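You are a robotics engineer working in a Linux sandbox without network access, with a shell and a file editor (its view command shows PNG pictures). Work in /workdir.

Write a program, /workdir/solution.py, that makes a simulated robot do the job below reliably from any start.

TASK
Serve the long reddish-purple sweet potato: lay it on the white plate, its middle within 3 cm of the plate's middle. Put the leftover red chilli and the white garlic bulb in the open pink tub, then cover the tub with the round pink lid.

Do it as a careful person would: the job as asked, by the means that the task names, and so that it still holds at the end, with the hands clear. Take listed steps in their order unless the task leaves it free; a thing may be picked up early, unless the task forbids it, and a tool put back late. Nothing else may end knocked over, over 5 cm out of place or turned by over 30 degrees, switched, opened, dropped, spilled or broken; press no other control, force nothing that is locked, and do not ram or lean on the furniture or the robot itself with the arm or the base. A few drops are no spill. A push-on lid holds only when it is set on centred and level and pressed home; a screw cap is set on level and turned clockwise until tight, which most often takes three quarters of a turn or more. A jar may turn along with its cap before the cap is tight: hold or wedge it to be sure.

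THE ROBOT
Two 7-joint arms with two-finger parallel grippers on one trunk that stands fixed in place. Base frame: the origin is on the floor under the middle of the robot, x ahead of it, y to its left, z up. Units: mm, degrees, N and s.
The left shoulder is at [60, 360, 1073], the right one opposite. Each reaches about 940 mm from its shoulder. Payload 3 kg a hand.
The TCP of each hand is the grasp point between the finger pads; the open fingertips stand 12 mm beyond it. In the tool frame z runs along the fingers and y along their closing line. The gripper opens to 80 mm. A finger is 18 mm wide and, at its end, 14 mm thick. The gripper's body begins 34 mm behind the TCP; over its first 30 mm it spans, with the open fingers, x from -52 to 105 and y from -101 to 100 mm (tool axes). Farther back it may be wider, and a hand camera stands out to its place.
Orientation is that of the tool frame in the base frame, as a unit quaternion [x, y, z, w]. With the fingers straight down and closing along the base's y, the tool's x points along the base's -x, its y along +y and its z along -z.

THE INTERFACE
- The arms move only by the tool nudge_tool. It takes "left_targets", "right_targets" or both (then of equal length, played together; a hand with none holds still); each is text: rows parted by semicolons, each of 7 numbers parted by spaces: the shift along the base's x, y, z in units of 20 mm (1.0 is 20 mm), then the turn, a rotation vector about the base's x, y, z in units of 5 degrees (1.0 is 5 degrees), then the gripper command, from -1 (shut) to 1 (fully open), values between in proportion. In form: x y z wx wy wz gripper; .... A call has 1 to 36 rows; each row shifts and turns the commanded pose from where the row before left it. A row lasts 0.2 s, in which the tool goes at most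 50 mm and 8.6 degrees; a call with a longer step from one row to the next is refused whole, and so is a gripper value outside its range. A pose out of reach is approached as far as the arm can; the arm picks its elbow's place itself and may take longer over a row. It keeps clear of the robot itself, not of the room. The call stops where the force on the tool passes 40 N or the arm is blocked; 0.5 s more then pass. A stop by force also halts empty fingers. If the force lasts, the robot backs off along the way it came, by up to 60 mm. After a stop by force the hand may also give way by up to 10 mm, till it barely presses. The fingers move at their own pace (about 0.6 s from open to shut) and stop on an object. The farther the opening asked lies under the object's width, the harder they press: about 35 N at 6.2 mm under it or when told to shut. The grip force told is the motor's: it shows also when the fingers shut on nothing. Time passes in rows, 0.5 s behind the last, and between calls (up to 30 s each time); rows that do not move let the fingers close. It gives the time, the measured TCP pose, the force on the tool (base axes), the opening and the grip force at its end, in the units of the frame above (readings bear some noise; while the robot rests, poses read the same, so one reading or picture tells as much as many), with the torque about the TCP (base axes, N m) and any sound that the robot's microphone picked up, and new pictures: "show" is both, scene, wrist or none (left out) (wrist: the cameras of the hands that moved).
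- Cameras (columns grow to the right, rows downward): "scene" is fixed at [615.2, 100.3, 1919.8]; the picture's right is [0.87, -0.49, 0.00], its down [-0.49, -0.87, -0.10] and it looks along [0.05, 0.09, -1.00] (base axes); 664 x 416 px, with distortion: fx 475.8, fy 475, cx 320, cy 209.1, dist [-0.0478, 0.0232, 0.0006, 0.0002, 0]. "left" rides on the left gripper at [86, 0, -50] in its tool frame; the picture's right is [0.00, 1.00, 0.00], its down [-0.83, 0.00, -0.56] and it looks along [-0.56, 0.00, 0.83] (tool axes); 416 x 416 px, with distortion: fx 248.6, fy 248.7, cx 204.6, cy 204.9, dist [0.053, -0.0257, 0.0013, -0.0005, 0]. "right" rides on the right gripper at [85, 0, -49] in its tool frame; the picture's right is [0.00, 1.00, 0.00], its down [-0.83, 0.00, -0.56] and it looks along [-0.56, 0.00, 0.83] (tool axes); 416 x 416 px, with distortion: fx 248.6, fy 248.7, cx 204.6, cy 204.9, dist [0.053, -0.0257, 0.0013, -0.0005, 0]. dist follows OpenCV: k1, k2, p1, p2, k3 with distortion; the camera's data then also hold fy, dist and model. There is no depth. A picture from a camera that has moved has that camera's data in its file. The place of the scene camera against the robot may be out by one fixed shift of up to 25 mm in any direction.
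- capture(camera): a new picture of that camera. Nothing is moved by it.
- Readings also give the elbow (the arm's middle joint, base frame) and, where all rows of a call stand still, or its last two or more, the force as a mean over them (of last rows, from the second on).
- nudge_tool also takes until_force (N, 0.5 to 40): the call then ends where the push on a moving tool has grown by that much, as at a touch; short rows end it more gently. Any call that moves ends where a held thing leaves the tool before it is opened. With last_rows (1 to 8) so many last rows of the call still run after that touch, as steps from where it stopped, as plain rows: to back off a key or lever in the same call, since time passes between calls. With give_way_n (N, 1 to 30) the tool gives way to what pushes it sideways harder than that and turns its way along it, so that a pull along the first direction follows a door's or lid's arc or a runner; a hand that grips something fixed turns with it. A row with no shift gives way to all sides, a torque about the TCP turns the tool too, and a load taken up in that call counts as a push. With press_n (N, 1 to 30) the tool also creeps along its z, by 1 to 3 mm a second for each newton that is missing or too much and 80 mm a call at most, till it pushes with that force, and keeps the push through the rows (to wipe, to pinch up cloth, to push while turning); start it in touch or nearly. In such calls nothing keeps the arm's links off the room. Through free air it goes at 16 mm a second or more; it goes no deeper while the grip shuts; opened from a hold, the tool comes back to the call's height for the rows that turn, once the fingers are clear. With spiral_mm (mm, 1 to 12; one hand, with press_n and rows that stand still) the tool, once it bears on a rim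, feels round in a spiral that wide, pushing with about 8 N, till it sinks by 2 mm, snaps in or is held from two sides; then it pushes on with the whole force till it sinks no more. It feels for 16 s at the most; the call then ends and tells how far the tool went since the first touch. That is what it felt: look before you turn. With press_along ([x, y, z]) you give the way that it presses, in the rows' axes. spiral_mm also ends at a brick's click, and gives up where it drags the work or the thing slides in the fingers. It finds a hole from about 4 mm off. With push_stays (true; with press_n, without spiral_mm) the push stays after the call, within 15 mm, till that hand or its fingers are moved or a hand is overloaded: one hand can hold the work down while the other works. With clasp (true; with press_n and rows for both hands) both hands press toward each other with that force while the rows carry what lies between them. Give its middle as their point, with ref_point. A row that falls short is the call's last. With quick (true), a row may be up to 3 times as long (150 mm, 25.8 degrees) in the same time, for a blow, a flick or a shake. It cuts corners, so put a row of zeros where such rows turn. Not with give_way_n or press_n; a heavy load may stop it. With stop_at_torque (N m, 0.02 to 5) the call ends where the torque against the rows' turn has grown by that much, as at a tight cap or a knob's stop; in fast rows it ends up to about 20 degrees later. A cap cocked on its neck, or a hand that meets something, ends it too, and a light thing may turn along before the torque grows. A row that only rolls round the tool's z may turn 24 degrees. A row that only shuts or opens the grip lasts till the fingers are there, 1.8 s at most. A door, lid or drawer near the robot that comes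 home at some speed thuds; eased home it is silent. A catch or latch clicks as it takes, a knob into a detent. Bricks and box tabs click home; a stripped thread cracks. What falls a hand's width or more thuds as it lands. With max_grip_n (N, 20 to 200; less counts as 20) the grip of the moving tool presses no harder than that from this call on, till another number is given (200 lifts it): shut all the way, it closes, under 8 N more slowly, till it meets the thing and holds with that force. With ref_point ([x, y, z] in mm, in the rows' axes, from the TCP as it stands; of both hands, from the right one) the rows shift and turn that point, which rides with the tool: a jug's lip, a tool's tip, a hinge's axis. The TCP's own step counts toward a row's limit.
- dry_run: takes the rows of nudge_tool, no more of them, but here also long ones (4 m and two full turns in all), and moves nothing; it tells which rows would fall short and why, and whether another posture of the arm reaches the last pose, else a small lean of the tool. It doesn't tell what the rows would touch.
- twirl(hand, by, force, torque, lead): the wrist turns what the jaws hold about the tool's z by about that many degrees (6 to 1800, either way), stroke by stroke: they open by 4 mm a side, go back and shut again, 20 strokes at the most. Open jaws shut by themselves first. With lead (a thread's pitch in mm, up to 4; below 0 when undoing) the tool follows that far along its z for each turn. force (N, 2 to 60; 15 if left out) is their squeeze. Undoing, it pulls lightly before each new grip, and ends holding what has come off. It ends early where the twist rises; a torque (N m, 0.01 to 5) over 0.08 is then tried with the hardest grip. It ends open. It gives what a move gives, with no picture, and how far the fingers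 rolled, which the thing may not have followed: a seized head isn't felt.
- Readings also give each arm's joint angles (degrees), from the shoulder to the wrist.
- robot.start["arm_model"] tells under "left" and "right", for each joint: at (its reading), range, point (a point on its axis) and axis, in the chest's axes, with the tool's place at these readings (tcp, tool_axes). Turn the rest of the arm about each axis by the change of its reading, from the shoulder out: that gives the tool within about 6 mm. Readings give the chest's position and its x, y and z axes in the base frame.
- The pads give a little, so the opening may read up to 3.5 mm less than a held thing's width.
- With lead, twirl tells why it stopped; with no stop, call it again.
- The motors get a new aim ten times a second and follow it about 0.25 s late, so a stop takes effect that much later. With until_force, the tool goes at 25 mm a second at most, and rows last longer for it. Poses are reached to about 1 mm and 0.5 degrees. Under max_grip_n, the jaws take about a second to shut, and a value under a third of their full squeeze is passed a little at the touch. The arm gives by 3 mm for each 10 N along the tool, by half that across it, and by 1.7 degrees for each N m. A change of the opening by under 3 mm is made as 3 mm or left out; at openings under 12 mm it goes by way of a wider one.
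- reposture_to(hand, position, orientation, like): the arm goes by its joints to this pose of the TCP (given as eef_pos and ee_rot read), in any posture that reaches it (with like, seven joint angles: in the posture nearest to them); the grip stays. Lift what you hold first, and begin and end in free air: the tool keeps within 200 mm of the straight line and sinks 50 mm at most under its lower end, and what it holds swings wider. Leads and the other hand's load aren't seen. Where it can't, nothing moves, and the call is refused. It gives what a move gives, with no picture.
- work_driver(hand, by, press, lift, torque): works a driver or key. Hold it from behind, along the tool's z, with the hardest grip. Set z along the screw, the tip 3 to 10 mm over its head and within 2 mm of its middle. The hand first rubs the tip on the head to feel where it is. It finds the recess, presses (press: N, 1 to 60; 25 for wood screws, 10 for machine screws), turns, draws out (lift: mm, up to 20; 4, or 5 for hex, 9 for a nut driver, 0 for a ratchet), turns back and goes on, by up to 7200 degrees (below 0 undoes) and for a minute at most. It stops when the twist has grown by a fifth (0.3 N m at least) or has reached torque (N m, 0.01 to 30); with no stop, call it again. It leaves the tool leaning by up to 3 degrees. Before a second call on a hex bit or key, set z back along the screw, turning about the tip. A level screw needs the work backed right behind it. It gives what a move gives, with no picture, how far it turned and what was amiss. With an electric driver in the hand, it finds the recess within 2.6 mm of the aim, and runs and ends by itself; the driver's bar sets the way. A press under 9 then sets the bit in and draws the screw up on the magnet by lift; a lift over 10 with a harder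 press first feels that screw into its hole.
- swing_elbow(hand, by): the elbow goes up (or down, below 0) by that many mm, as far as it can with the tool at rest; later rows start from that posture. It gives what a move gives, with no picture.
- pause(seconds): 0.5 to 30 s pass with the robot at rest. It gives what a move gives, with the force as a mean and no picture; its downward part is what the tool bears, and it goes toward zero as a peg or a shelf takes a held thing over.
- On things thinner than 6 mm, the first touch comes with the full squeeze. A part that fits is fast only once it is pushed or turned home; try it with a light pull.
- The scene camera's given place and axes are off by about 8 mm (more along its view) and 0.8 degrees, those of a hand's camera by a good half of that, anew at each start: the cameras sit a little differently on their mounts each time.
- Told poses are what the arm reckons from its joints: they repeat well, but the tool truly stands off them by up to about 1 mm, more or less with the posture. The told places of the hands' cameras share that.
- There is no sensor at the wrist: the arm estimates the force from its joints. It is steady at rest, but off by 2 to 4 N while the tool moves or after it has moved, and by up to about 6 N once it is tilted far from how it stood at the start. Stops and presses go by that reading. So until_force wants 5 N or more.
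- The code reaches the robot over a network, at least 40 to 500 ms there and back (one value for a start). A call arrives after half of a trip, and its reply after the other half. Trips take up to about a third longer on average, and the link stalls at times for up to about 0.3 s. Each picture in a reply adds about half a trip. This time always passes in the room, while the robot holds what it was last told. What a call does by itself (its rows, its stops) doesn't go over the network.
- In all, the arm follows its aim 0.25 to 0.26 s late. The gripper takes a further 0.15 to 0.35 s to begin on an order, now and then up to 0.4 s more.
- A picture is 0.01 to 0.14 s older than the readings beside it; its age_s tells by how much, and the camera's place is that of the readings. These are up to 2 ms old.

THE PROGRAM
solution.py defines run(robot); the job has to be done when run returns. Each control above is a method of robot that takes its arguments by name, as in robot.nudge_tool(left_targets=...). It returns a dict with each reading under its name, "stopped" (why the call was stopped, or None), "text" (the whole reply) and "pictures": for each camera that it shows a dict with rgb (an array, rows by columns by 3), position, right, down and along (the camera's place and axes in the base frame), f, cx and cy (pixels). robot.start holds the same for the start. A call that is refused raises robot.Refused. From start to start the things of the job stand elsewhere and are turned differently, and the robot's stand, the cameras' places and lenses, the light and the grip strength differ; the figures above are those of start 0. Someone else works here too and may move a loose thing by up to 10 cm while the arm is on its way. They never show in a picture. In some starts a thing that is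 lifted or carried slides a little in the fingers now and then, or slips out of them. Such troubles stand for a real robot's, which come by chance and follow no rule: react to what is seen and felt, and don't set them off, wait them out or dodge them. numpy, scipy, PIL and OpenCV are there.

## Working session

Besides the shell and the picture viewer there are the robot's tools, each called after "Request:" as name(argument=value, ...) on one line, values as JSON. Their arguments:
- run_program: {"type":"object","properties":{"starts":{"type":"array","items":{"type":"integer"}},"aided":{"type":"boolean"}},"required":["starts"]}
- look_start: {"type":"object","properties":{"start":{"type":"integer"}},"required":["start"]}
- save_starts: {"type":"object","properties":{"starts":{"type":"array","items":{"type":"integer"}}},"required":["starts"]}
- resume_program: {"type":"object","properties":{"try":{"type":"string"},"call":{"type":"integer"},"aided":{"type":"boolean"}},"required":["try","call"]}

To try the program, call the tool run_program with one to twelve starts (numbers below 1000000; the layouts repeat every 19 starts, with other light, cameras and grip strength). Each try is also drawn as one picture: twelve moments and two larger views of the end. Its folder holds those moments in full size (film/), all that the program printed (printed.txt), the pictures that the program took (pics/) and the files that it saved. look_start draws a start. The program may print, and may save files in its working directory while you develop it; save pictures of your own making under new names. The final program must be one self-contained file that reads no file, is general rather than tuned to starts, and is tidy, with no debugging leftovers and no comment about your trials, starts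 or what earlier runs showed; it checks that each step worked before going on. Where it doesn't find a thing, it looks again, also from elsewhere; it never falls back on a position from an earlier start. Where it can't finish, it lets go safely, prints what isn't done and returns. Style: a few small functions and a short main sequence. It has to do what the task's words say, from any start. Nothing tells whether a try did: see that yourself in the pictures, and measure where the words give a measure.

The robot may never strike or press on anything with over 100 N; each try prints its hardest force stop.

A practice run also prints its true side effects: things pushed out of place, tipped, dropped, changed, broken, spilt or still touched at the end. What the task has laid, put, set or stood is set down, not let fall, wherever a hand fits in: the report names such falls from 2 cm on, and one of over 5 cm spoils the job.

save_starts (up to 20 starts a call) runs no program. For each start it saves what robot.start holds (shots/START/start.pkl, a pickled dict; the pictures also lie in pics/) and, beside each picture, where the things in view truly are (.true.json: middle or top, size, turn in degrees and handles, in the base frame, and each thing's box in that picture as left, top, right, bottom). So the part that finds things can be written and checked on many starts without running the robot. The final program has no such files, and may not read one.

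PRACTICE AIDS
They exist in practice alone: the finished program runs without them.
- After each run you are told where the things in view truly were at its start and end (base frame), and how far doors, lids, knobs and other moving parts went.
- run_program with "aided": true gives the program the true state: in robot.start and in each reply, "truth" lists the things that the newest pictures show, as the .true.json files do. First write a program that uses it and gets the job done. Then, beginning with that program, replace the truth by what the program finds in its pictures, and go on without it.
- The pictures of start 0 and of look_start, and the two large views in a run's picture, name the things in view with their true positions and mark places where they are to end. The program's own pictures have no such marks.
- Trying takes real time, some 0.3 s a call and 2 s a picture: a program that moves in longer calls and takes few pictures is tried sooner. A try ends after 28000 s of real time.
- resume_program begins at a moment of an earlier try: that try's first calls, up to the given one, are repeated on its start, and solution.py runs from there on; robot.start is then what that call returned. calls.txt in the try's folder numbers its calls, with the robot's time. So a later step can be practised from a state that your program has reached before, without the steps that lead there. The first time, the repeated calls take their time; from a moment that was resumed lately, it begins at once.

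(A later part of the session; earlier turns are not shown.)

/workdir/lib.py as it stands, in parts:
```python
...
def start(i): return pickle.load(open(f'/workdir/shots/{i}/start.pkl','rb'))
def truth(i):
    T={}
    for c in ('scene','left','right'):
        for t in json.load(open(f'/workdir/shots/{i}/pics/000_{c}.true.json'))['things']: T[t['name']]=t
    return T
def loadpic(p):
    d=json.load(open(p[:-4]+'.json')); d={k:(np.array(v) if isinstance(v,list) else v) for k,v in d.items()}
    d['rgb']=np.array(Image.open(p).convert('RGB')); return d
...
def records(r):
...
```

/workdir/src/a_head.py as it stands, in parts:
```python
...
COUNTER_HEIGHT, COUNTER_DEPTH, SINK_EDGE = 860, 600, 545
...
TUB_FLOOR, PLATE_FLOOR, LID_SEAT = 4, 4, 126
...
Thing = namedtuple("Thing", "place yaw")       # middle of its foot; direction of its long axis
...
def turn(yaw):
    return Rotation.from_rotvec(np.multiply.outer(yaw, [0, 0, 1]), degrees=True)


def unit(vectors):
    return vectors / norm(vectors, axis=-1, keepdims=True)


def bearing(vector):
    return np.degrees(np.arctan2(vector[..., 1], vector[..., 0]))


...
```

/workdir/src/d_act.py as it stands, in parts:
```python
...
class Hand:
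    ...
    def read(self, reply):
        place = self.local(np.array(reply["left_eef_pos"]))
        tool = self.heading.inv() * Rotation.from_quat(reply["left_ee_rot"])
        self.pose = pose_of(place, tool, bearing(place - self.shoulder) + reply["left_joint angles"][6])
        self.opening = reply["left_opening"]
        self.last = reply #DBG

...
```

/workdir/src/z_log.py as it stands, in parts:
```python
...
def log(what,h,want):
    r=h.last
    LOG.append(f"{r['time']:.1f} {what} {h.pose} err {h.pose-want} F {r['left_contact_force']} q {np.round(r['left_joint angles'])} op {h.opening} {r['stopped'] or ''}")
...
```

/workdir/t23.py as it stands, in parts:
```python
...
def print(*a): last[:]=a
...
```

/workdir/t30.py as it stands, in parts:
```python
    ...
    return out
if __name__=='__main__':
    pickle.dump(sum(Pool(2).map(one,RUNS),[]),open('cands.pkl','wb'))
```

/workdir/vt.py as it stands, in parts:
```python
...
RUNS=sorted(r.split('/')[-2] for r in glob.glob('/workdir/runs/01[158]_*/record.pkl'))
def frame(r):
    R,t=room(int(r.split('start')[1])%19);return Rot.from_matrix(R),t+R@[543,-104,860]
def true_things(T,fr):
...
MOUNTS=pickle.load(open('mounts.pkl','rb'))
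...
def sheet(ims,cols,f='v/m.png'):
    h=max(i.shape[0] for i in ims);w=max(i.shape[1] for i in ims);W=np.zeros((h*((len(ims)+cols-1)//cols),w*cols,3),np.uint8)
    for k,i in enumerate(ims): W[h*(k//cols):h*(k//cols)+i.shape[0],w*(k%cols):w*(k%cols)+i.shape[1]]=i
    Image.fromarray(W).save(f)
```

View /workdir/v/m.png

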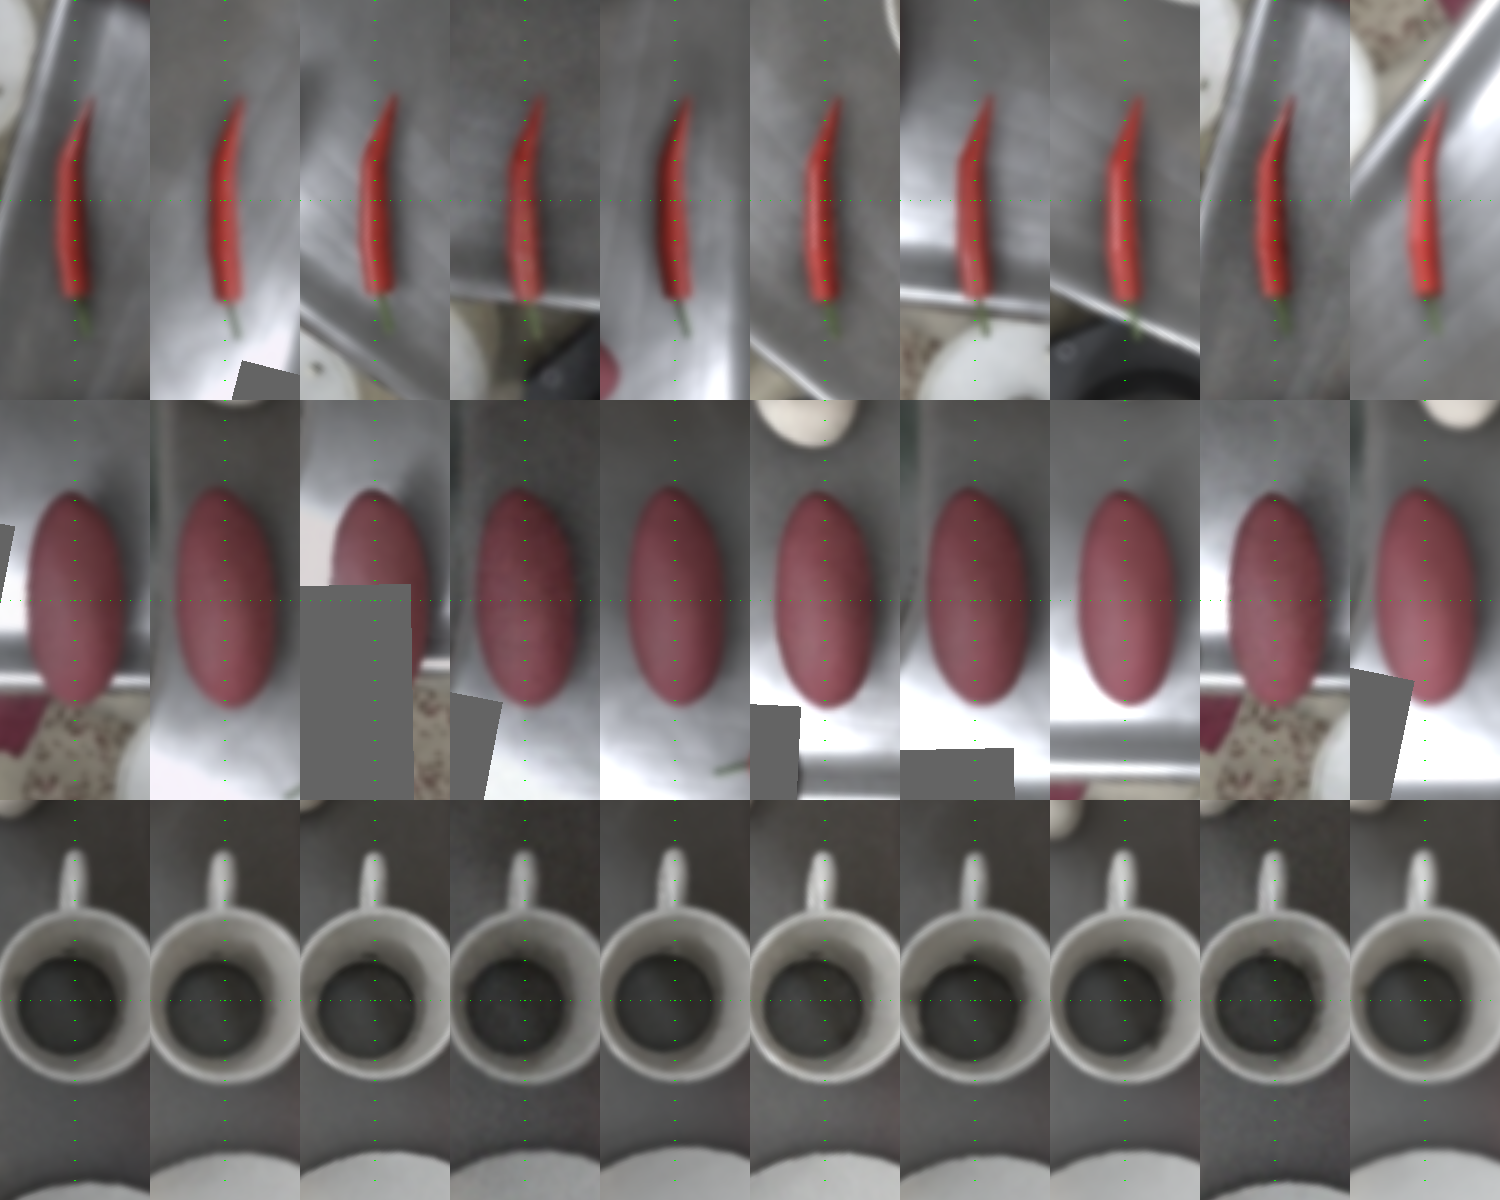

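```bash
cd /workdir; cat > src/b_see.py <<'E'


# ---------------------------------------------------------------- seeing

# A thing's outline is that of an ellipsoid (a ring if flat): its half axes, the height of its
# middle, the range of its redness, a mix of tones that falls by about one across its edge, and
# the share of that edge that has to be found.
Outline = namedtuple("Outline", "half height redness mix needed")
OUTLINES = {
    "plate": Outline((99.5, 99.5, 0.1), 19, (-0.07, 0.09), (-4, 0, 4), 0.7),
    "tub": Outline((107.5, 107.5, 0.1), 126, (0.2, 0.8), (14, 0, 0), 0.7),
    "lid": Outline((120.5, 120.5, 0.1), 3, (0.08, 0.21), (14, 0, 2), 0.65),
    "mug": Outline((41, 41, 0.1), 100, (-0.07, 0.09), (-6, 0, 6), 0.8),
    "potato": Outline((54, 23, 20), 20, (0.33, 0.7), (5, 0, 0), 0.75),
    "chilli": Outline((43, 8, 7), 7, (0.55, 2), (4, 0, 0), 0.65),
    "garlic": Outline((24.5, 24.5, 20), 18, (-0.04, 0.27), (-3, -12, 5), 0.78),
}
Sighting = namedtuple("Sighting", "found shown thing")      # shares of the edge: found, and in view
MOUNT_PLAY = np.array([[15, 15, 20, 0.8, 0.8, 0.8], [4, 4, 7, 0.4, 0.4, 0.4]])      # scene, hand


def tones(rgb):
    """A picture as redness, blueness and lightness: log(red / green), log(blue / green), log(green)."""
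    red, green, blue = cv2.split(np.log(cv2.GaussianBlur(rgb.astype(np.float32), (0, 0), 0.8) + 4))
    return cv2.merge([red - green, blue - green, green])


def steel_tone(shot):
    """The commonest grey of a picture of the counter; it shows the camera's colour cast."""
    pixels = tones(shot["rgb"])[::4, ::4].reshape(-1, 3)
    grey = np.median(pixels, axis=0)
    for _ in range(6):
        grey = np.median(pixels[norm((pixels - grey)[:, :2], axis=1) < 0.05], axis=0)
    return grey


def grid(low, high, step, z=0):
    """A table of points in a level rectangle."""
    return np.stack(np.meshgrid(np.arange(low[0], high[0], step), np.arange(low[1], high[1], step), z, indexing="ij"), -1)[:, :, 0]


class Picture:
    """A picture's tones against those of steel, to be read at points in space."""

    def __init__(self, shot, grey):
        self.lens = np.array([[shot["f"], 0, shot["cx"]], [0, shot["fy"], shot["cy"]], [0, 0, 1]])
        maps = cv2.initUndistortRectifyMap(self.lens, np.array(shot["dist"]), None, self.lens,
                                           shot["rgb"].shape[1::-1], cv2.CV_32F)
        self.tones = cv2.remap(tones(shot["rgb"]) - grey, *maps, cv2.INTER_LINEAR, borderValue=[np.nan] * 3)
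        self.place, self.axes = np.array(shot["position"]), np.array([shot["right"], shot["down"], shot["along"]])

    def reframe(self, heading, origin):
        self.place, self.axes = heading.inv().apply(self.place - origin), heading.inv().apply(self.axes)

    def correct(self, error):
        """Allow for a camera that is shifted and turned on its mount by this much, in its own axes."""
        self.place = self.place + error[:3] @ self.axes
        self.axes = Rotation.from_rotvec(error[3:] @ self.axes, degrees=True).apply(self.axes)

    def corrected(self, points, error):
        """Where points that were seen at their height would be, were the camera corrected."""
        rays = points - self.place
        shift = error[:3] @ self.axes + np.cross(np.radians(error[3:]) @ self.axes, rays)
        return points + shift - rays * shift[..., 2:] / rays[..., 2:]

    def pixels(self, points):
        spots = np.float32((points - self.place) @ (self.lens @ self.axes).T)
        return spots[..., :2] / spots[..., 2:].clip(1)

    def at(self, points):
        """The tones at a table of points; not a number where a point is out of view."""
        return cv2.remap(self.tones, self.pixels(points), None, cv2.INTER_LINEAR, borderValue=[np.nan] * 3)

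    def silhouette(self, outline, places, yaw, count):
        """Points round the outline of a thing at each of the places, and their outward normals."""
        axes, middles = turn(yaw).as_matrix(), places + [0, 0, outline.height]
        view = unit((self.place - middles) @ axes / outline.half)
        first = unit([1, 0, 0] - view * view[:, :1])
        angles = np.arange(count)[:, None] * 2 * np.pi / count
        ring = np.cos(angles) * first[:, None] + np.sin(angles) * np.cross(view, first)[:, None]
        return middles[:, None] + ring * outline.half @ axes.T, unit(ring / outline.half) @ axes.T

    def guesses(self, outline, near, span, floor):
        """The few places on the counter within span of near at which an outline has most contrast."""
        length, width, _ = outline.half
        step = max(3.7, width / 16)
        places = grid([0.7 * width] * 2, [COUNTER_DEPTH, SINK_EDGE], step, floor).reshape(-1, 3)
        inside = turn(np.arange(0, 360, 45)).apply([0.6 * width, 0, outline.height])
        redness = self.at(places[:, None] + inside)[..., 0]
        alike = ((redness > outline.redness[0]) & (redness < outline.redness[1])).sum(1) >= 4
        places = places[alike & (norm(places[:, :2] - near[:2], axis=1) < span)]
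        if not len(places):
            return
        yaws, scores = np.arange(0, 180, 10) if length > width else [0], []
        for yaw in yaws:
            points, normals = self.silhouette(outline, places, yaw, 24)
            contrast = (self.at(points - step * normals) - self.at(points + step * normals)) @ outline.mix
            scores.append(np.nansum(contrast.clip(-0.3, 1), axis=1) / 24)
        scores = np.array(scores)
        for _ in range(3):
            yaw, best = np.unravel_index(scores.argmax(), scores.shape)
            if scores[yaw, best] > 0.25:
                yield Thing(places[best], yaws[yaw])
            scores[:, norm(places - places[best], axis=1) < 15] = 0

    def fit(self, outline, thing):
        """Draw an outline onto the edges near it, letting it swell or shrink a little."""
        swell = 0
        for span in (9, 6, 4, 4):
            (points,), (normals,) = self.silhouette(outline, thing.place[None], thing.yaw, 90)
            pixel = norm(points - self.place, axis=1).mean() / self.lens[0, 0]
            offsets = swell + np.linspace(-span, span, 41)
            inner, outer = [self.at(points[:, None] + normals[:, None] * (offsets + side)[:, None]) @ outline.mix
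                            for side in (-1.5 * pixel, 1.5 * pixel)]
            shown, contrast = np.isfinite(inner + outer).all(1), np.nan_to_num(inner - outer)
            edges, strong = offsets[contrast.argmax(1)], shown & (contrast.max(1) > 0.4)
            lever = np.cross(points - thing.place, normals)[:, 2] * np.pi / 180
            effects = np.c_[normals[:, :2], lever, np.ones(90)][strong]
            change = least_squares(lambda c: np.r_[effects @ c - edges[strong], c / 20, [c[3]] * 6],
                                   [0, 0, 0, swell], loss="cauchy").x
            thing, swell = Thing(thing.place + [*change[:2], 0], thing.yaw + change[2]), change[3].clip(-4, 4)
        return Sighting((np.abs(effects @ change - edges[strong]) < 2.5).sum() / 90, shown.mean(), thing)

    def with_handle(self, mug):
        """The mug, turned toward the light ridge of its handle; None if that does not show."""
        yaws = np.arange(0, 360, 3)
        spokes = np.stack([turn(yaws).apply([radius, 0, 80]) for radius in (56, 62, 68)], axis=1)
        light = self.at(mug.place + spokes)[..., 2]
        ridge = np.nansum((light - np.maximum(np.roll(light, 4, 0), np.roll(light, -4, 0))).clip(0, 0.6), axis=1)
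        return Thing(mug.place, yaws[ridge.argmax()]) if ridge.max() > 0.5 else None

    def search(self, name, last=None, lenience=0):
        """A thing as this picture shows it, near where it was last or anywhere; None if it does not."""
        outline = OUTLINES[name]
        near, span = (last.place, 115) if last else (self.place, np.inf)
        sightings = [self.fit(outline, guess) for floor in ([0, LID_SEAT] if name == "lid" else [0])
                     for guess in self.guesses(outline, near, span, floor)]
        found, _, thing = max(sightings, key=lambda sighting: sighting.found, default=(0, 0, None))
        if found < outline.needed - lenience:
            return None
        return self.with_handle(thing) if name == "mug" else thing


def find_counter(picture):
    """The counter's heading and its front corner by the wall, in a picture of all of it from above."""
    middle = picture.place - picture.axes[2] * picture.place[2] / picture.axes[2, 2]

    def plan(heading):
        return middle + grid([-640, -640], [640, 640], 4) @ turn(heading).as_matrix().T

    def straightness(heading):
        light = picture.at(plan(heading))[..., 2]
        return sum((np.nansum(np.gradient(light, axis=k).clip(-0.1, 0.1), axis=1 - k) ** 2).sum() for k in (0, 1))

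    def mean(values, x0, x1, y0, y1):
        x, y, _ = np.moveaxis(grid([-400, -400], [401, 401], 4), -1, 0)
        window = (x >= x0) & (x <= x1) & (y >= y0) & (y <= y1)
        return cv2.filter2D(np.float32(np.nan_to_num(values)), -1, window / window.sum(), borderType=cv2.BORDER_CONSTANT)

    heading = max(bearing(middle) + np.arange(-55, 35, 0.5), key=straightness)
    red, blue, light = cv2.split(picture.at(plan(heading)))
    lip = ((light - np.roll(light, -3, 0)) / 0.4).clip(0, 1)
    floor, tiles = (-blue / 0.12 - 0.3).clip(0, 1), ((blue - red) / 0.1).clip(0, 1) * (light < 0.2)
    score = (mean(lip, 0, 0, 0, 400) + mean(floor, -200, 0, -100, 400) - 2 * mean(floor, 0, 200, 0, 400)
             + mean(tiles, 0, 200, -40, 0) - mean(tiles, 0, 200, 0, 40) + mean(tiles, 0, 200, -150, 0) / 2)
    return turn(heading), plan(heading).reshape(-1, 3)[score.argmax()]


def mount_errors(pictures):
    """The errors of the scene camera (first picture) and the hand's that bring the pictures to agree."""
    seen = [(number, kind, thing.place + [0, 0, OUTLINES[name].height])
            for number, picture in enumerate(pictures) for kind, name in enumerate(OUTLINES)
            if name != "chilli" and (thing := picture.search(name))]

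    def misfit(values):
        errors, places = values[:12].reshape(2, 6), values[12:].reshape(-1, 2)
        gaps = [pictures[number].corrected(middle, errors[min(number, 1)])[:2] - places[kind]
                for number, kind, middle in seen]
        return np.r_[np.ravel(gaps), np.ravel(errors / MOUNT_PLAY)]

    rough = least_squares(misfit, np.zeros(12 + 2 * len(OUTLINES)), loss="soft_l1").x
    return least_squares(misfit, rough, loss="cauchy", f_scale=2).x[:12].reshape(2, 6)
E
cat > t34.py <<'E'
exec(open('vt.py').read())
from multiprocessing import Pool
def one(r):
    fr=frame(r);R=records(r);shot=loadpic(R[0][0]);t=time.time()
    S=Picture(shot,steel_tone(shot));S.reframe(turn(0),[0,0,860]);h,c=find_counter(S);S.reframe(h,c);c=c+[0,0,860];t1=time.time()-t
    Ps=pictures(r)[:3]
    for P in Ps: P.reframe(fr[0].inv()*h,fr[0].inv().apply(c-fr[1]))
    names=''.join('|'+''.join(n[0] if P.search(n) else '-' for n in OUTLINES) for P in [S]+Ps)
    t=time.time();E=mount_errors([S]+Ps);t2=time.time()-t
    o,a=S.corrected(np.array([[0,0,0.],[0,500,0]]),E[0]);h2,c2=h*turn(bearing(a-o)-90),c+h.apply(o)
    def err(h,c): return '%.1f'%(fr[0].inv()*h).as_rotvec(degrees=True)[2],fr[0].inv().apply(c-fr[1])[:2].round()
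    np.set_printoptions(precision=1)
    # residual on later pictures
    d=[]
    for P in pictures(r):
        pts=np.array([P.place-P.axes[2]*P.place[2]/P.axes[2,2]]);d.append(norm(P.corrected(pts,E[1])-P.corrected(pts,MOUNTS[r])))
    return f'{r} {err(h,c)} -> {err(h2,c2)} {names} dm {E[1]-MOUNTS[r]} d {np.median(d):.1f} {np.max(d):.1f} t {t1:.0f} {t2:.0f}'.replace('array','')
if __name__=='__main__': print(*Pool(2).map(one,RUNS),sep='\n')
E
export OMP_NUM_THREADS=1 OPENBLAS_NUM_THREADS=1; time python3 t34.py 2>&1 | tail -25
```

```text
011_start0 ('-1.0', ([  2., -30.])) -> ('-0.8', ([ -3., -48.])) |ptlmpcg|--lm-cg|p--m-c-|p-lmpcg dm [-0.7 -0.1  1.5  0.1  0.2  0.2] d 0.9 1.4 t 1 4
011_start5 ('1.4', ([ 20., -12.])) -> ('0.4', ([  1., -14.])) |ptlmpcg|p-lmpcg|p--mpc-|p-lmpcg dm [ 2.  -1.1  0.9 -0.2 -0.2 -0.4] d 0.8 2.0 t 1 5
011_start8 ('-0.7', ([ 15., 132.])) -> ('-0.5', ([ -4., 141.])) |--lmpcg|--lmpcg|---m-c-|--lmpcg dm [ 1.8 -1.3 -0.1 -0.3 -0.3 -0.2] d 0.9 3.4 t 1 4
015_start1 ('-0.3', ([-10., -38.])) -> ('-0.2', ([ -1., -13.])) |ptlmpcg|p-lmpcg|p---pc-|p-lmpcg dm [-0.6  1.1  2.4  0.1  0.1 -0.3] d 0.4 1.0 t 2 4
015_start12 ('0.1', ([-12.,  -3.])) -> ('0.1', ([ -1., -13.])) |ptlmpcg|p-lm-cg|p----c-|p-lm-cg dm [ 0.4  0.2 -4.4 -0.  -0.1 -0.1] d 0.4 1.1 t 1 4
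015_start13 ('-0.2', ([ 1., -3.])) -> ('-0.3', ([ -3., -15.])) |ptlmpcg|p-lm-cg|p--mpc-|p-lmpcg dm [ 1.1 -0.9 -1.8 -0.2 -0.1 -0.2] d 0.8 1.6 t 1 4
015_start2 ('0.2', ([ 9., -0.])) -> ('0.0', ([  1., -12.])) |ptlmpcg|p-lmpcg|p--m-c-|p-lmpcg dm [-0.6 -0.5  1.7 -0.1  0.1 -0.1] d 0.3 0.9 t 1 4
015_start3 ('0.4', ([15., -8.])) -> ('0.5', ([  3., -17.])) |ptlmpcg|--lmpcg|p---pc-|p-lmpcg dm [ 0.4 -1.7 -1.1 -0.3  0.  -0.6] d 0.5 1.3 t 1 4
015_start4 ('0.3', ([ 10., -15.])) -> ('-0.1', ([ -0., -14.])) |ptlmpcg|p-lmpcg|p--mpc-|p-lmpcg dm [ 0.3 -1.7 -1.  -0.3  0.  -0.1] d 0.6 2.5 t 1 5
018_start10 ('-0.1', ([ 265., -145.])) -> ('-0.1', ([ 257., -155.])) |-tl----|--l---- dm [ 3.1 -4.8 -7.6 -0.2 -0.  -0.1] d 4.6 4.6 t 1 2
018_start11 ('0.2', ([-18.,  -8.])) -> ('-0.2', ([-1., -9.])) |ptlmpcg|p-lmpcg|p---pc-|p-lmpcg dm [-3.1  0.2  2.4  0.   0.3  0.1] d 1.5 2.4 t 1 4
018_start14 ('-0.4', ([14.,  9.])) -> ('-0.3', ([ -1., -12.])) |ptlmpcg|p-lmpcg|p----c-|p-lmpcg dm [-0.8 -1.5  1.8 -0.4  0.2 -0.2] d 0.9 5.2 t 1 5
018_start15 ('-0.1', ([  9., -12.])) -> ('0.2', ([  2., -11.])) |ptlmpcg|p-lmpcg|p--m-c-|p-lmpcg dm [ 1.9 -0.4  1.  -0.1 -0.2 -0.4] d 0.9 1.9 t 1 5
018_start16 ('-0.1', ([ 16., -14.])) -> ('-0.1', ([  2., -15.])) |ptlmpcg|p-lmpcg|p--mpc-|p-lmpcg dm [ 0.1  0.4  0.7  0.   0.1 -0.2] d 0.7 1.1 t 1 5
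018_start17 ('0.2', ([ 12., -21.])) -> ('0.1', ([ -0., -18.])) |ptlmpcg|p-lmpcg|p--mpc-|p-lmpcg dm [-2.8  0.5  1.  -0.   0.4 -0.2] d 0.8 2.0 t 1 4
018_start18 ('-0.4', ([3., 5.])) -> ('-0.2', ([  1., -12.])) |ptlmpcg|p-lmpcg|p--m-c-|p-lmpcg dm [ 0.2 -1.6  0.9 -0.2  0.  -0.1] d 0.3 1.5 t 1 5
018_start19 ('-0.1', ([11.,  5.])) -> ('0.0', ([ -1., -12.])) |ptlmpcg|--lm-cg|p--m-c-|p-lmpcg dm [-0.5 -0.2  1.7 -0.1  0.2 -0.3] d 0.9 1.4 t 1 4
018_start6 ('-0.4', ([ -46., -301.])) -> ('-0.4', ([ -42., -305.])) |pt-----|p------|p------|p------ dm [-2.6 -1.8  0.4 -0.4  0.4 -0.7] d 1.3 5.1 t 1 3
018_start9 ('-0.4', ([-10.,  -8.])) -> ('-0.1', ([ -2., -13.])) |ptlmpcg|p-lmp-g|p----c-|p-lmpcg dm [-0.4 -1.7 -1.4 -0.3  0.  -0.3] d 0.4 1.4 t 1 4
real	1m27.914s
user	2m40.035s
sys	0m4.124s
```

```bash
cd /workdir; cat > t35.py <<'E'
exec(open('vt.py').read())
ims=[]
for r in ['011_start0','011_start8','018_start6','018_start10','018_start15','015_start1','018_start14','018_start17','018_start19']:
    shot=loadpic(records(r)[0][0]);S=Picture(shot,steel_tone(shot));S.reframe(*frame(r))
    t=np.nan_to_num(S.at(grid([-200,-250],[650,850],2)),nan=-3);im=(np.exp(np.dstack([t[...,0]+t[...,2],t[...,2],t[...,1]+t[...,2]]))*90).clip(0,255).astype(np.uint8)
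    im[100,::10]=(0,255,0);im[::10,125]=(0,255,0);im[::10,125+272]=(0,255,0);ims.append(im[::-1,::-1])
sheet(ims,3)
E
python3 t35.py
```

```text
(no output)
```

View /workdir/v/m.png

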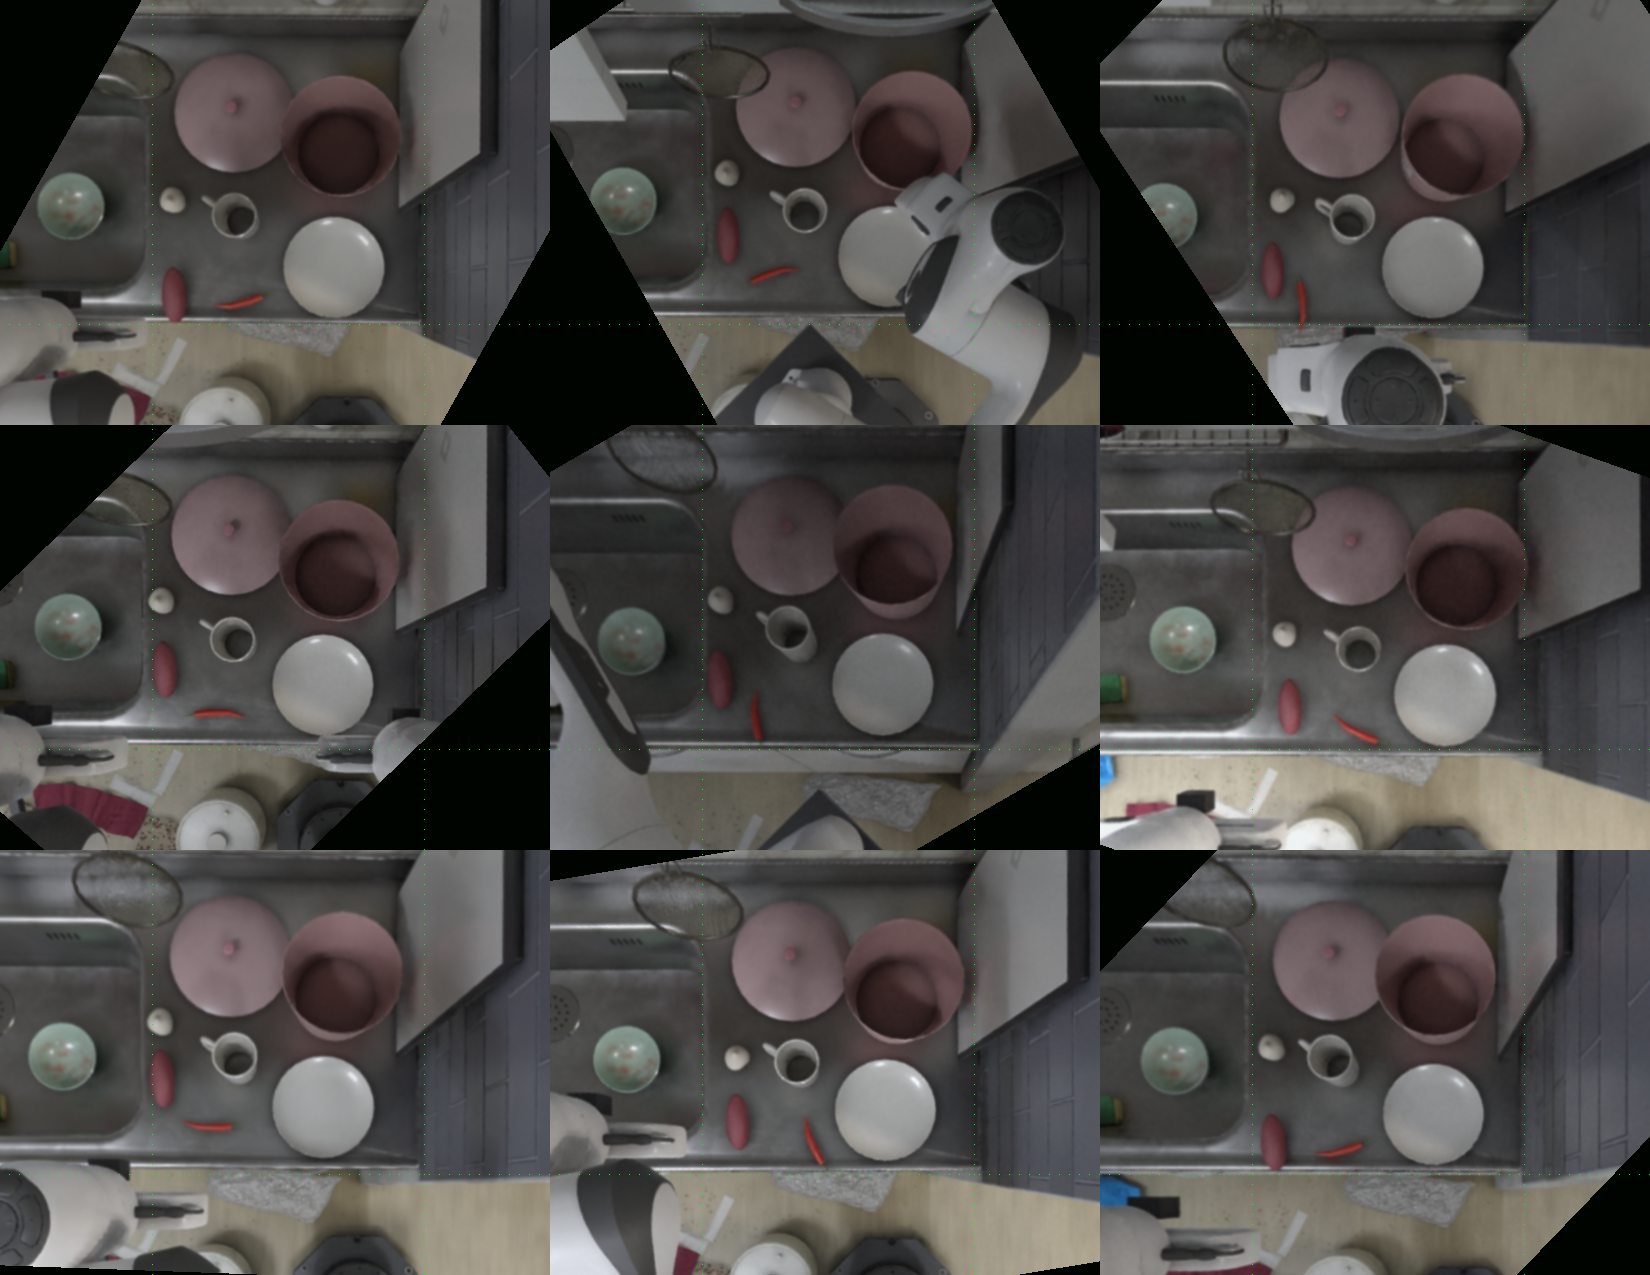

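```bash
cd /workdir; cat > t36.py <<'E'
exec(open('vt.py').read())
from multiprocessing import Pool
def scene(key):
    if isinstance(key,int):
        shot=start(key)['pictures']['scene'];fr=frame(f'start{key}');T=true_things(truth(key).values(),fr)
    else:
        f,_,T,_=records(key)[0];shot=loadpic(f);fr=frame(key);T=true_things(T,fr)
    return shot,fr,T
def aligned(key):
    shot,fr,T=scene(key);S=Picture(shot,steel_tone(shot));S.reframe(*fr)
    seen={n:S.search(n) for n in OUTLINES};ok=[n for n in seen if seen[n] and n in T and n!='chilli' and norm(seen[n].place-T[n].place)<60]
    bad=[n for n in seen if seen[n] and n in T and norm(seen[n].place-T[n].place)>60]
    pts=np.array([seen[n].place+[0,0,OUTLINES[n].height] for n in ok]);tr=np.array([T[n].place for n in ok])
    e=least_squares(lambda e:np.r_[(S.corrected(pts,e)-tr)[:,:2].ravel(),e/MOUNT_PLAY[0]],np.zeros(6)).x
    S.correct(e);return key,e,ok,bad,S.at(grid([-100,-150],[650,950],2))
KEYS=list(range(39))+RUNS
if __name__=='__main__':
    A=Pool(2).map(aligned,KEYS);pickle.dump({a[0]:a[1] for a in A},open('scene_err.pkl','wb'))
    print([(a[0],len(a[2]),a[3]) for a in A if len(a[2])<4 or a[3]])
    L=np.array([a[4][...,2] for a in A]);ims=[]
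    ims.append(np.exp(np.nanmedian(L,0))*90)
    for ax in (1,2): ims.append(128+np.nanmedian(np.gradient(L,axis=ax),0)*1500)
    ims.append(128+np.nanmedian([a[4][...,1]-a[4][...,0] for a in A],0)*1000)
    sheet([np.dstack([np.nan_to_num(i).clip(0,255).astype(np.uint8)[::-1,::-1]]*3) for i in ims],2)
    np.set_printoptions(precision=0)
    def prof(nm,g,pos): 
        m=np.median(g,0);k=np.argsort(-np.abs(m))[:5];print(nm,[(int(pos[i]),int(m[i]*1000),int(np.percentile(g[:,i]*np.sign(m[i]),10)*1000)) for i in sorted(k)])
    X=np.arange(-100,650,2);Y=np.arange(-150,950,2);gx,gy=np.gradient(L,axis=1),np.gradient(L,axis=2)
    def seg(nm,g,x0,x1,y0,y1,ax):
        s=np.nan_to_num(g[:,(X>=x0)&(X<=x1)][:,:,(Y>=y0)&(Y<=y1)]).mean(ax);prof(nm,s,Y[(Y>=y0)&(Y<=y1)] if ax==1 else X[(X>=x0)&(X<=x1)])
    seg('lip',gx,-30,30,0,550,2);seg('sink',gy,130,400,530,580,1);seg('board',gy,215,300,10,55,1);seg('board2',gy,420,470,10,55,1);seg('wall',gy,20,200,-30,20,1);seg('sinkfront',gx,50,110,620,800,2);seg('sinkback',gx,440,520,620,800,2);seg('back',gx,500,640,100,400,2)
E
export OMP_NUM_THREADS=1 OPENBLAS_NUM_THREADS=1; time python3 t36.py 2>&1 | grep -v -i warn | tail -25
```

```text
[]
lip [(2, -83, 36), (4, -149, 110), (6, -163, 136), (8, -136, 103), (10, -85, 44)]
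sink [(538, 35, 15), (540, 39, 28), (542, 36, 15), (548, -45, 22), (550, -39, 7)]
board [(34, -52, 7), (36, -115, 31), (38, -132, 81), (40, -81, 16), (46, 49, 24)]
board2 [(36, -68, -1), (44, 72, 0), (46, 67, 2), (48, 58, 13), (50, 53, 11)]
wall [(-22, -37, 7), (-20, -49, 17), (-18, -53, 25), (-16, -47, 20), (-2, -38, -25)]
sinkfront [(50, -60, 1), (60, -44, 0), (62, -56, 3), (64, -52, 4), (66, -34, 0)]
sinkback [(484, 207, 102), (486, 226, 88), (488, 155, 33), (494, -222, 105), (496, -214, 87)]
back [(562, -36, -9), (564, -42, -9), (566, -44, -11), (568, -41, -10), (578, 34, 10)]
real	0m30.785s
user	0m51.644s
sys	0m2.026s
```

View /workdir/v/m.png

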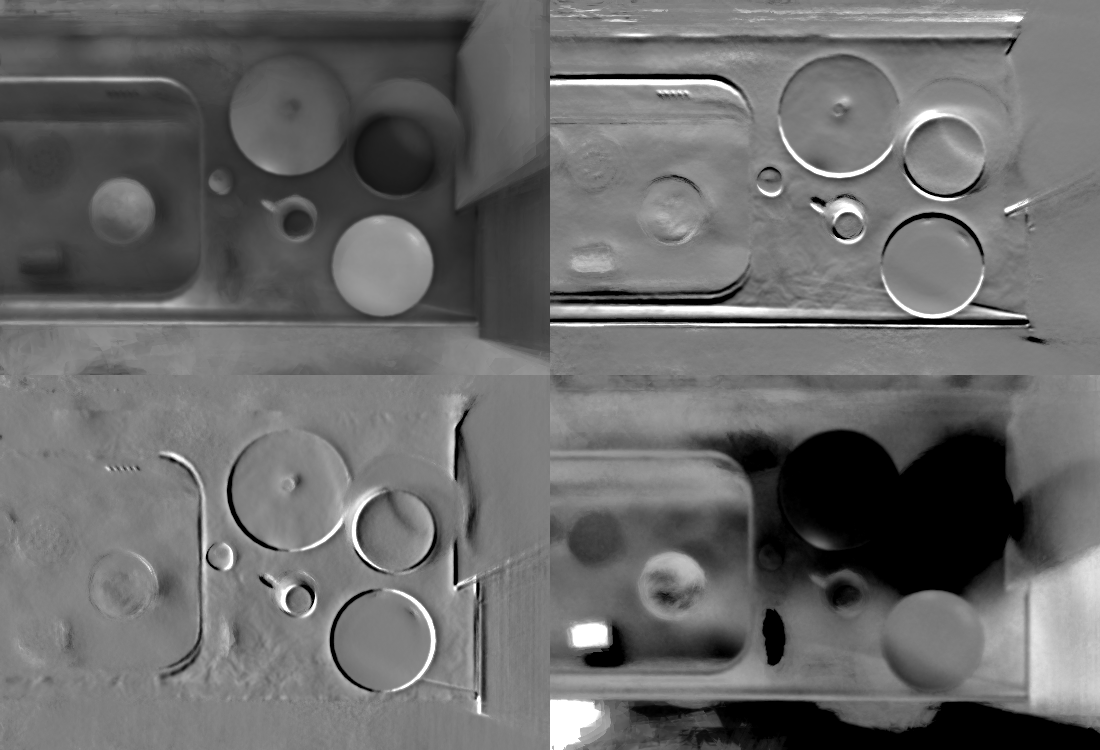

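```bash
cd /workdir; python3 - <<'E'
s=open('src/b_see.py').read()
a=s.index('def find_counter');b=s.index('def mount_errors')
s=s[:a]+'''def find_counter(picture):
    """The counter's heading and its front corner by the wall, from a picture of all of it."""
    middle, step = picture.place - picture.axes[2] * picture.place[2] / picture.axes[2, 2], 3
    model = grid([0, -30], [510, 810], step)
    pattern = np.zeros((*model.shape[:2], 2), np.float32)
    for low, high, lighter in FIXED_EDGES:
        on_edge = (np.abs(model[..., :2] - np.clip(model[..., :2], low, high)) < step / 2).all(-1)
        pattern[on_edge] = np.divide(lighter, on_edge.sum())

    def slopes(heading, span):
        points = middle + grid([-span] * 2, [span] * 2, step) @ turn(heading).as_matrix().T
        return points, np.nan_to_num(np.dstack(np.gradient(picture.at(points)[..., 2]))).clip(-0.12, 0.12)

    def straightness(heading):
        _, slope = slopes(heading, 500)
        return (slope[..., 0].sum(1) ** 2).sum() + (slope[..., 1].sum(0) ** 2).sum()

    def match(heading):
        points, slope = slopes(heading, 1000)
        scores = cv2.matchTemplate(slope, pattern, cv2.TM_CCORR)
        best = points[np.unravel_index(scores.argmax(), scores.shape)]
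        return scores.max(), turn(heading), best - turn(heading).apply(model[0, 0])

    square = max(np.arange(0, 90, 0.4), key=straightness)
    return max(map(match, square + np.arange(0, 360, 90)), key=lambda matched: matched[0])


'''+s[b:]
s=s.replace('''Sighting = namedtuple''','''FIXED_EDGES = [                                # edges on the counter: two ends, way to the lighter side
    ((6, 0), (6, 800), (-2, 0)),               # front lip
    ((486, 620), (486, 800), (1, 0)), ((495, 620), (495, 800), (-1, 0)),     # rim behind the sink
    ((130, 540), (400, 540), (0, 2)), ((130, 549), (400, 549), (0, -2)),     # rim beside the sink
    ((215, 36), (300, 36), (0, -1)),           # foot of the chopping board
    ((20, -18), (200, -18), (0, -1))]          # foot of the wall
Sighting = namedtuple''')
open('src/b_see.py','w').write(s)
E
cat > t37.py <<'E'
from t36 import *
ERR=pickle.load(open('scene_err.pkl','rb'))
def one(k):
    shot,fr,T=scene(k);S=Picture(shot,steel_tone(shot));S.correct(ERR[k]);S.reframe(turn(0),[0,0,860]);t=time.time();s,h,c=find_counter(S)
    return [s*10,(fr[0].inv()*h).as_rotvec(degrees=True)[2],*fr[0].inv().apply(c+[0,0,860]-fr[1])[:2],time.time()-t]
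def two(k):
    shot,fr,T=scene(k);S=Picture(shot,steel_tone(shot));S.reframe(turn(0),[0,0,860]);s,h,c=find_counter(S);S.reframe(h,c);c=c+[0,0,860]
    o,a=S.corrected(np.array([[0,0,0.],[0,500,0]]),ERR[k]);h2,c2=h*turn(bearing(a-o)-90),c+h.apply(o)
    return [s*10,(fr[0].inv()*h2).as_rotvec(degrees=True)[2],*fr[0].inv().apply(c2-fr[1])[:2],*fr[0].inv().apply(c-fr[1])[:2]]
if __name__=='__main__':
  for f in (one,two):
    A=np.array(Pool(2).map(f,KEYS));print(np.percentile(A,[0,5,50,95,100],axis=0));print([(k,a) for k,a in zip(KEYS,A) if abs(a[2:4]).max()>7 or abs(a[1])>1])
E
export OMP_NUM_THREADS=1 OPENBLAS_NUM_THREADS=1; time python3 t37.py 2>&1 | tail -25
```

```text
[[   5.   -90.  -542.3  -57.1    1.3]
 [   5.6   -0.4   -6.2   -1.4    1.4]
 [   7.8   -0.4   -3.2    1.1    1.7]
 [   9.     0.    -0.7    3.3    1.9]
 [   9.1   90.   543.8  706.     2.5]]
[(7, array([   5.6,  -90. , -542.3,  706. ,    1.7])), (24, array([  6.8,  90. , 543.8, -57.1,   1.7]))]
[[   4.4  -90.3 -549.2  -61.3 -548.8  -70.5]
 [   4.6  -90.  -542.7   -4.6 -528.4  -23.8]
 [   6.9   -0.3   -3.3    0.9    6.5    6.9]
 [   8.9   89.9  562.8  716.4  560.1  736.1]
 [   9.3   90.2  591.1 1042.8  587.3 1036.9]]
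[(7, array([   5.6,  -90.2, -542.2,  705.3, -548.8,  727.2])), (10, array([   4.6,  -89.8, -548.7,  699.2, -528.4,  714.7])), (13, array([  5.9,  89.7, 558.4, 439.9, 550.8, 444.5])), (18, array([  6.1,  89.9, 591.1, 471.3, 587.3, 476.8])), (20, array([  6.2,  -0.4, -14.7,  -8.2, -20.4, -12.4])), (22, array([  5.7,  -0.5, -17.8,  -3.9,  -8. , -32.5])), (23, array([ 6.7, -0.5, -1.5,  7.8,  3.9, 25.1])), (24, array([  6.6,  90.2, 551. , -61.3, 531.2, -70.5])), (26, array([  6. ,  89.4, 549.6, -12. , 546. ,   8.3])), (27, array([  6. ,  89.7, 554.3, 392.1, 558.4, 397.5])), (28, array([  5.9,  89.6, 552.9, 207.1, 547.6, 210.2])), (29, array([   5.1,  -90. , -545.8,  779. , -540.5,  786.5])), (30, array([   5.6,  -90.3, -511.8, 1042.8, -492.4, 1036.9])), (32, array([   5.5,  -90.1, -488.3, 1020.4, -498.9, 1034.4])), (35, array([  6.2,  89.9, 587.2, 461.4, 569.5, 462.3])), (36, array([  6. ,  -0.4, -14.9,  -2.8, -17.4,  -9.1])), ('015_start13', array([  5.9,  89.7, 558.5, 458.5, 550.8, 462.5])), ('018_start10', array([   4.6,  -89.9, -549.2,  699.7, -528.4,  714.7])), ('018_start18', array([  6. ,  89.9, 591.1, 471.2, 587.3, 476.8]))]
real	1m52.471s
user	3m23.859s
sys	0m4.975s
```

```bash
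cd /workdir; python3 - <<'E'
s=open('src/b_see.py').read()
a=s.index('def find_counter');b=s.index('def mount_errors')
s=s[:a]+'''def find_counter(picture, headings, play):
    """The counter's heading and front corner: where its fixed edges show, each within play mm."""
    middle, step = picture.place - picture.axes[2] * picture.place[2] / picture.axes[2, 2], 3

    def slopes(heading, span):
        points = middle + grid([-span] * 2, [span] * 2, step) @ turn(heading).as_matrix().T
        return points, np.nan_to_num(np.dstack(np.gradient(picture.at(points)[..., 2], step))).clip(-0.05, 0.05)

    def straightness(heading):
        _, slope = slopes(heading, 500)
        return (slope[..., 0].sum(1) ** 2).sum() + (slope[..., 1].sum(0) ** 2).sum()

    heading = max(headings, key=straightness)
    points, slope = slopes(heading, 1100)
    score = 0
    for start, size, lighter in FIXED_EDGES:
        strength = cv2.blur(slope @ lighter, tuple(np.array(size[::-1]) // step + 1), anchor=(0, 0)).clip(-0.5, 1)
        strength = cv2.dilate(strength, np.ones((2 * play // step + 1,) * 2)) + strength / 10
        score = score + np.roll(strength, -np.array(start) // step, (0, 1))
    global SCORE; SCORE = score, points #DBG
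    return turn(heading), points.reshape(-1, 3)[score.argmax()]


'''+s[b:]
a=s.index('FIXED_EDGES = ');b=s.index('Sighting = namedtuple')
s=s[:a]+'''FIXED_EDGES = [                                # start, size, and weights for the rise in lightness
    ((6, 0), (0, 270), (-20, 0)), ((6, 270), (0, 270), (-20, 0)),           # front lip
    ((486, 621), (0, 150), (25, 0)), ((495, 621), (0, 150), (-25, 0)),      # rim behind the sink
    ((129, 540), (270, 0), (0, 70)), ((129, 549), (270, 0), (0, -70)),      # rim beside the sink
    ((216, 36), (84, 0), (0, -25)),                                         # foot of the board
    ((21, -18), (180, 0), (0, -70))]                                        # foot of the wall
'''+s[b:]
open('src/b_see.py','w').write(s)
E
cat > t37.py <<'E'
from t36 import *
import t36
ERR=pickle.load(open('scene_err.pkl','rb'))
def margin(fr,c0):
    s,p=t36.SCORE;d=norm(p-c0,axis=-1);return s[d<45].max(),s[d<45].max()-s[d>45].max()
def two(k):
    shot,fr,T=scene(k);S=Picture(shot,steel_tone(shot));S.reframe(turn(0),[0,0,860])
    middle=S.place-S.axes[2]*S.place[2]/S.axes[2,2]
    h,c=find_counter(S,bearing(middle)+np.arange(-55,35,.5),6);m1=margin(fr,fr[1]-[0,0,860]);S.reframe(h,c);c=c+[0,0,860]
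    S.correct(ERR[k]);h2,c2=find_counter(S,np.arange(-3,3,.2),0);m2=margin(fr,h.inv().apply(fr[1]-c));h2,c2=h*h2,c+h.apply(c2)
    return [*m1,*m2,(fr[0].inv()*h2).as_rotvec(degrees=True)[2],*fr[0].inv().apply(c2-fr[1])[:2],*fr[0].inv().apply(c-fr[1])[:2],fr[0].as_rotvec(degrees=True)[2]-bearing(middle)]
if __name__=='__main__':
    A=np.array(Pool(2).map(two,KEYS));print(np.percentile(A,[0,5,50,95,100],axis=0));print(*[(k,a) for k,a in zip(KEYS,A) if abs(a[5:7]).max()>5 or abs(a[4])>1 or min(a[1],a[3])<1],sep='\n')
E
export OMP_NUM_THREADS=1 OPENBLAS_NUM_THREADS=1; time python3 t37.py 2>&1 | tail -25
```

```text
[[  6.1   1.4   5.6   0.4  -0.7  -7.2  -1.8 -19.7 -33.8 -23.8]
 [  6.6   1.7   6.    1.7  -0.5  -4.5  -1.2 -16.8 -16.1 -22.3]
 [  8.5   2.8   8.4   3.5  -0.3  -2.3   1.8   4.2   3.  -14.7]
 [  8.8   3.4   8.7   4.   -0.1   0.    4.1  16.3  22.3  -8.3]
 [  8.8   3.5   8.8   4.2   0.2   1.6   4.7  20.5  30.1  -4.1]]
(7, array([  7. ,   1.4,   6.1,   0.4,  -0.3,  -1.5,   2.1,  -3.2,  30.1, -13.1]))
(38, array([  8.6,   2.4,   8.1,   3.7,  -0.5,  -5.3,   3.9,   4.8,   2.8, -16.1]))
('011_start8', array([  6.5,   1.6,   5.9,   1.5,  -0.7,  -7.2,   4.7,  11.1,  -8.1, -10.8]))
real	0m55.225s
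user	1m37.667s
sys	0m2.314s
```

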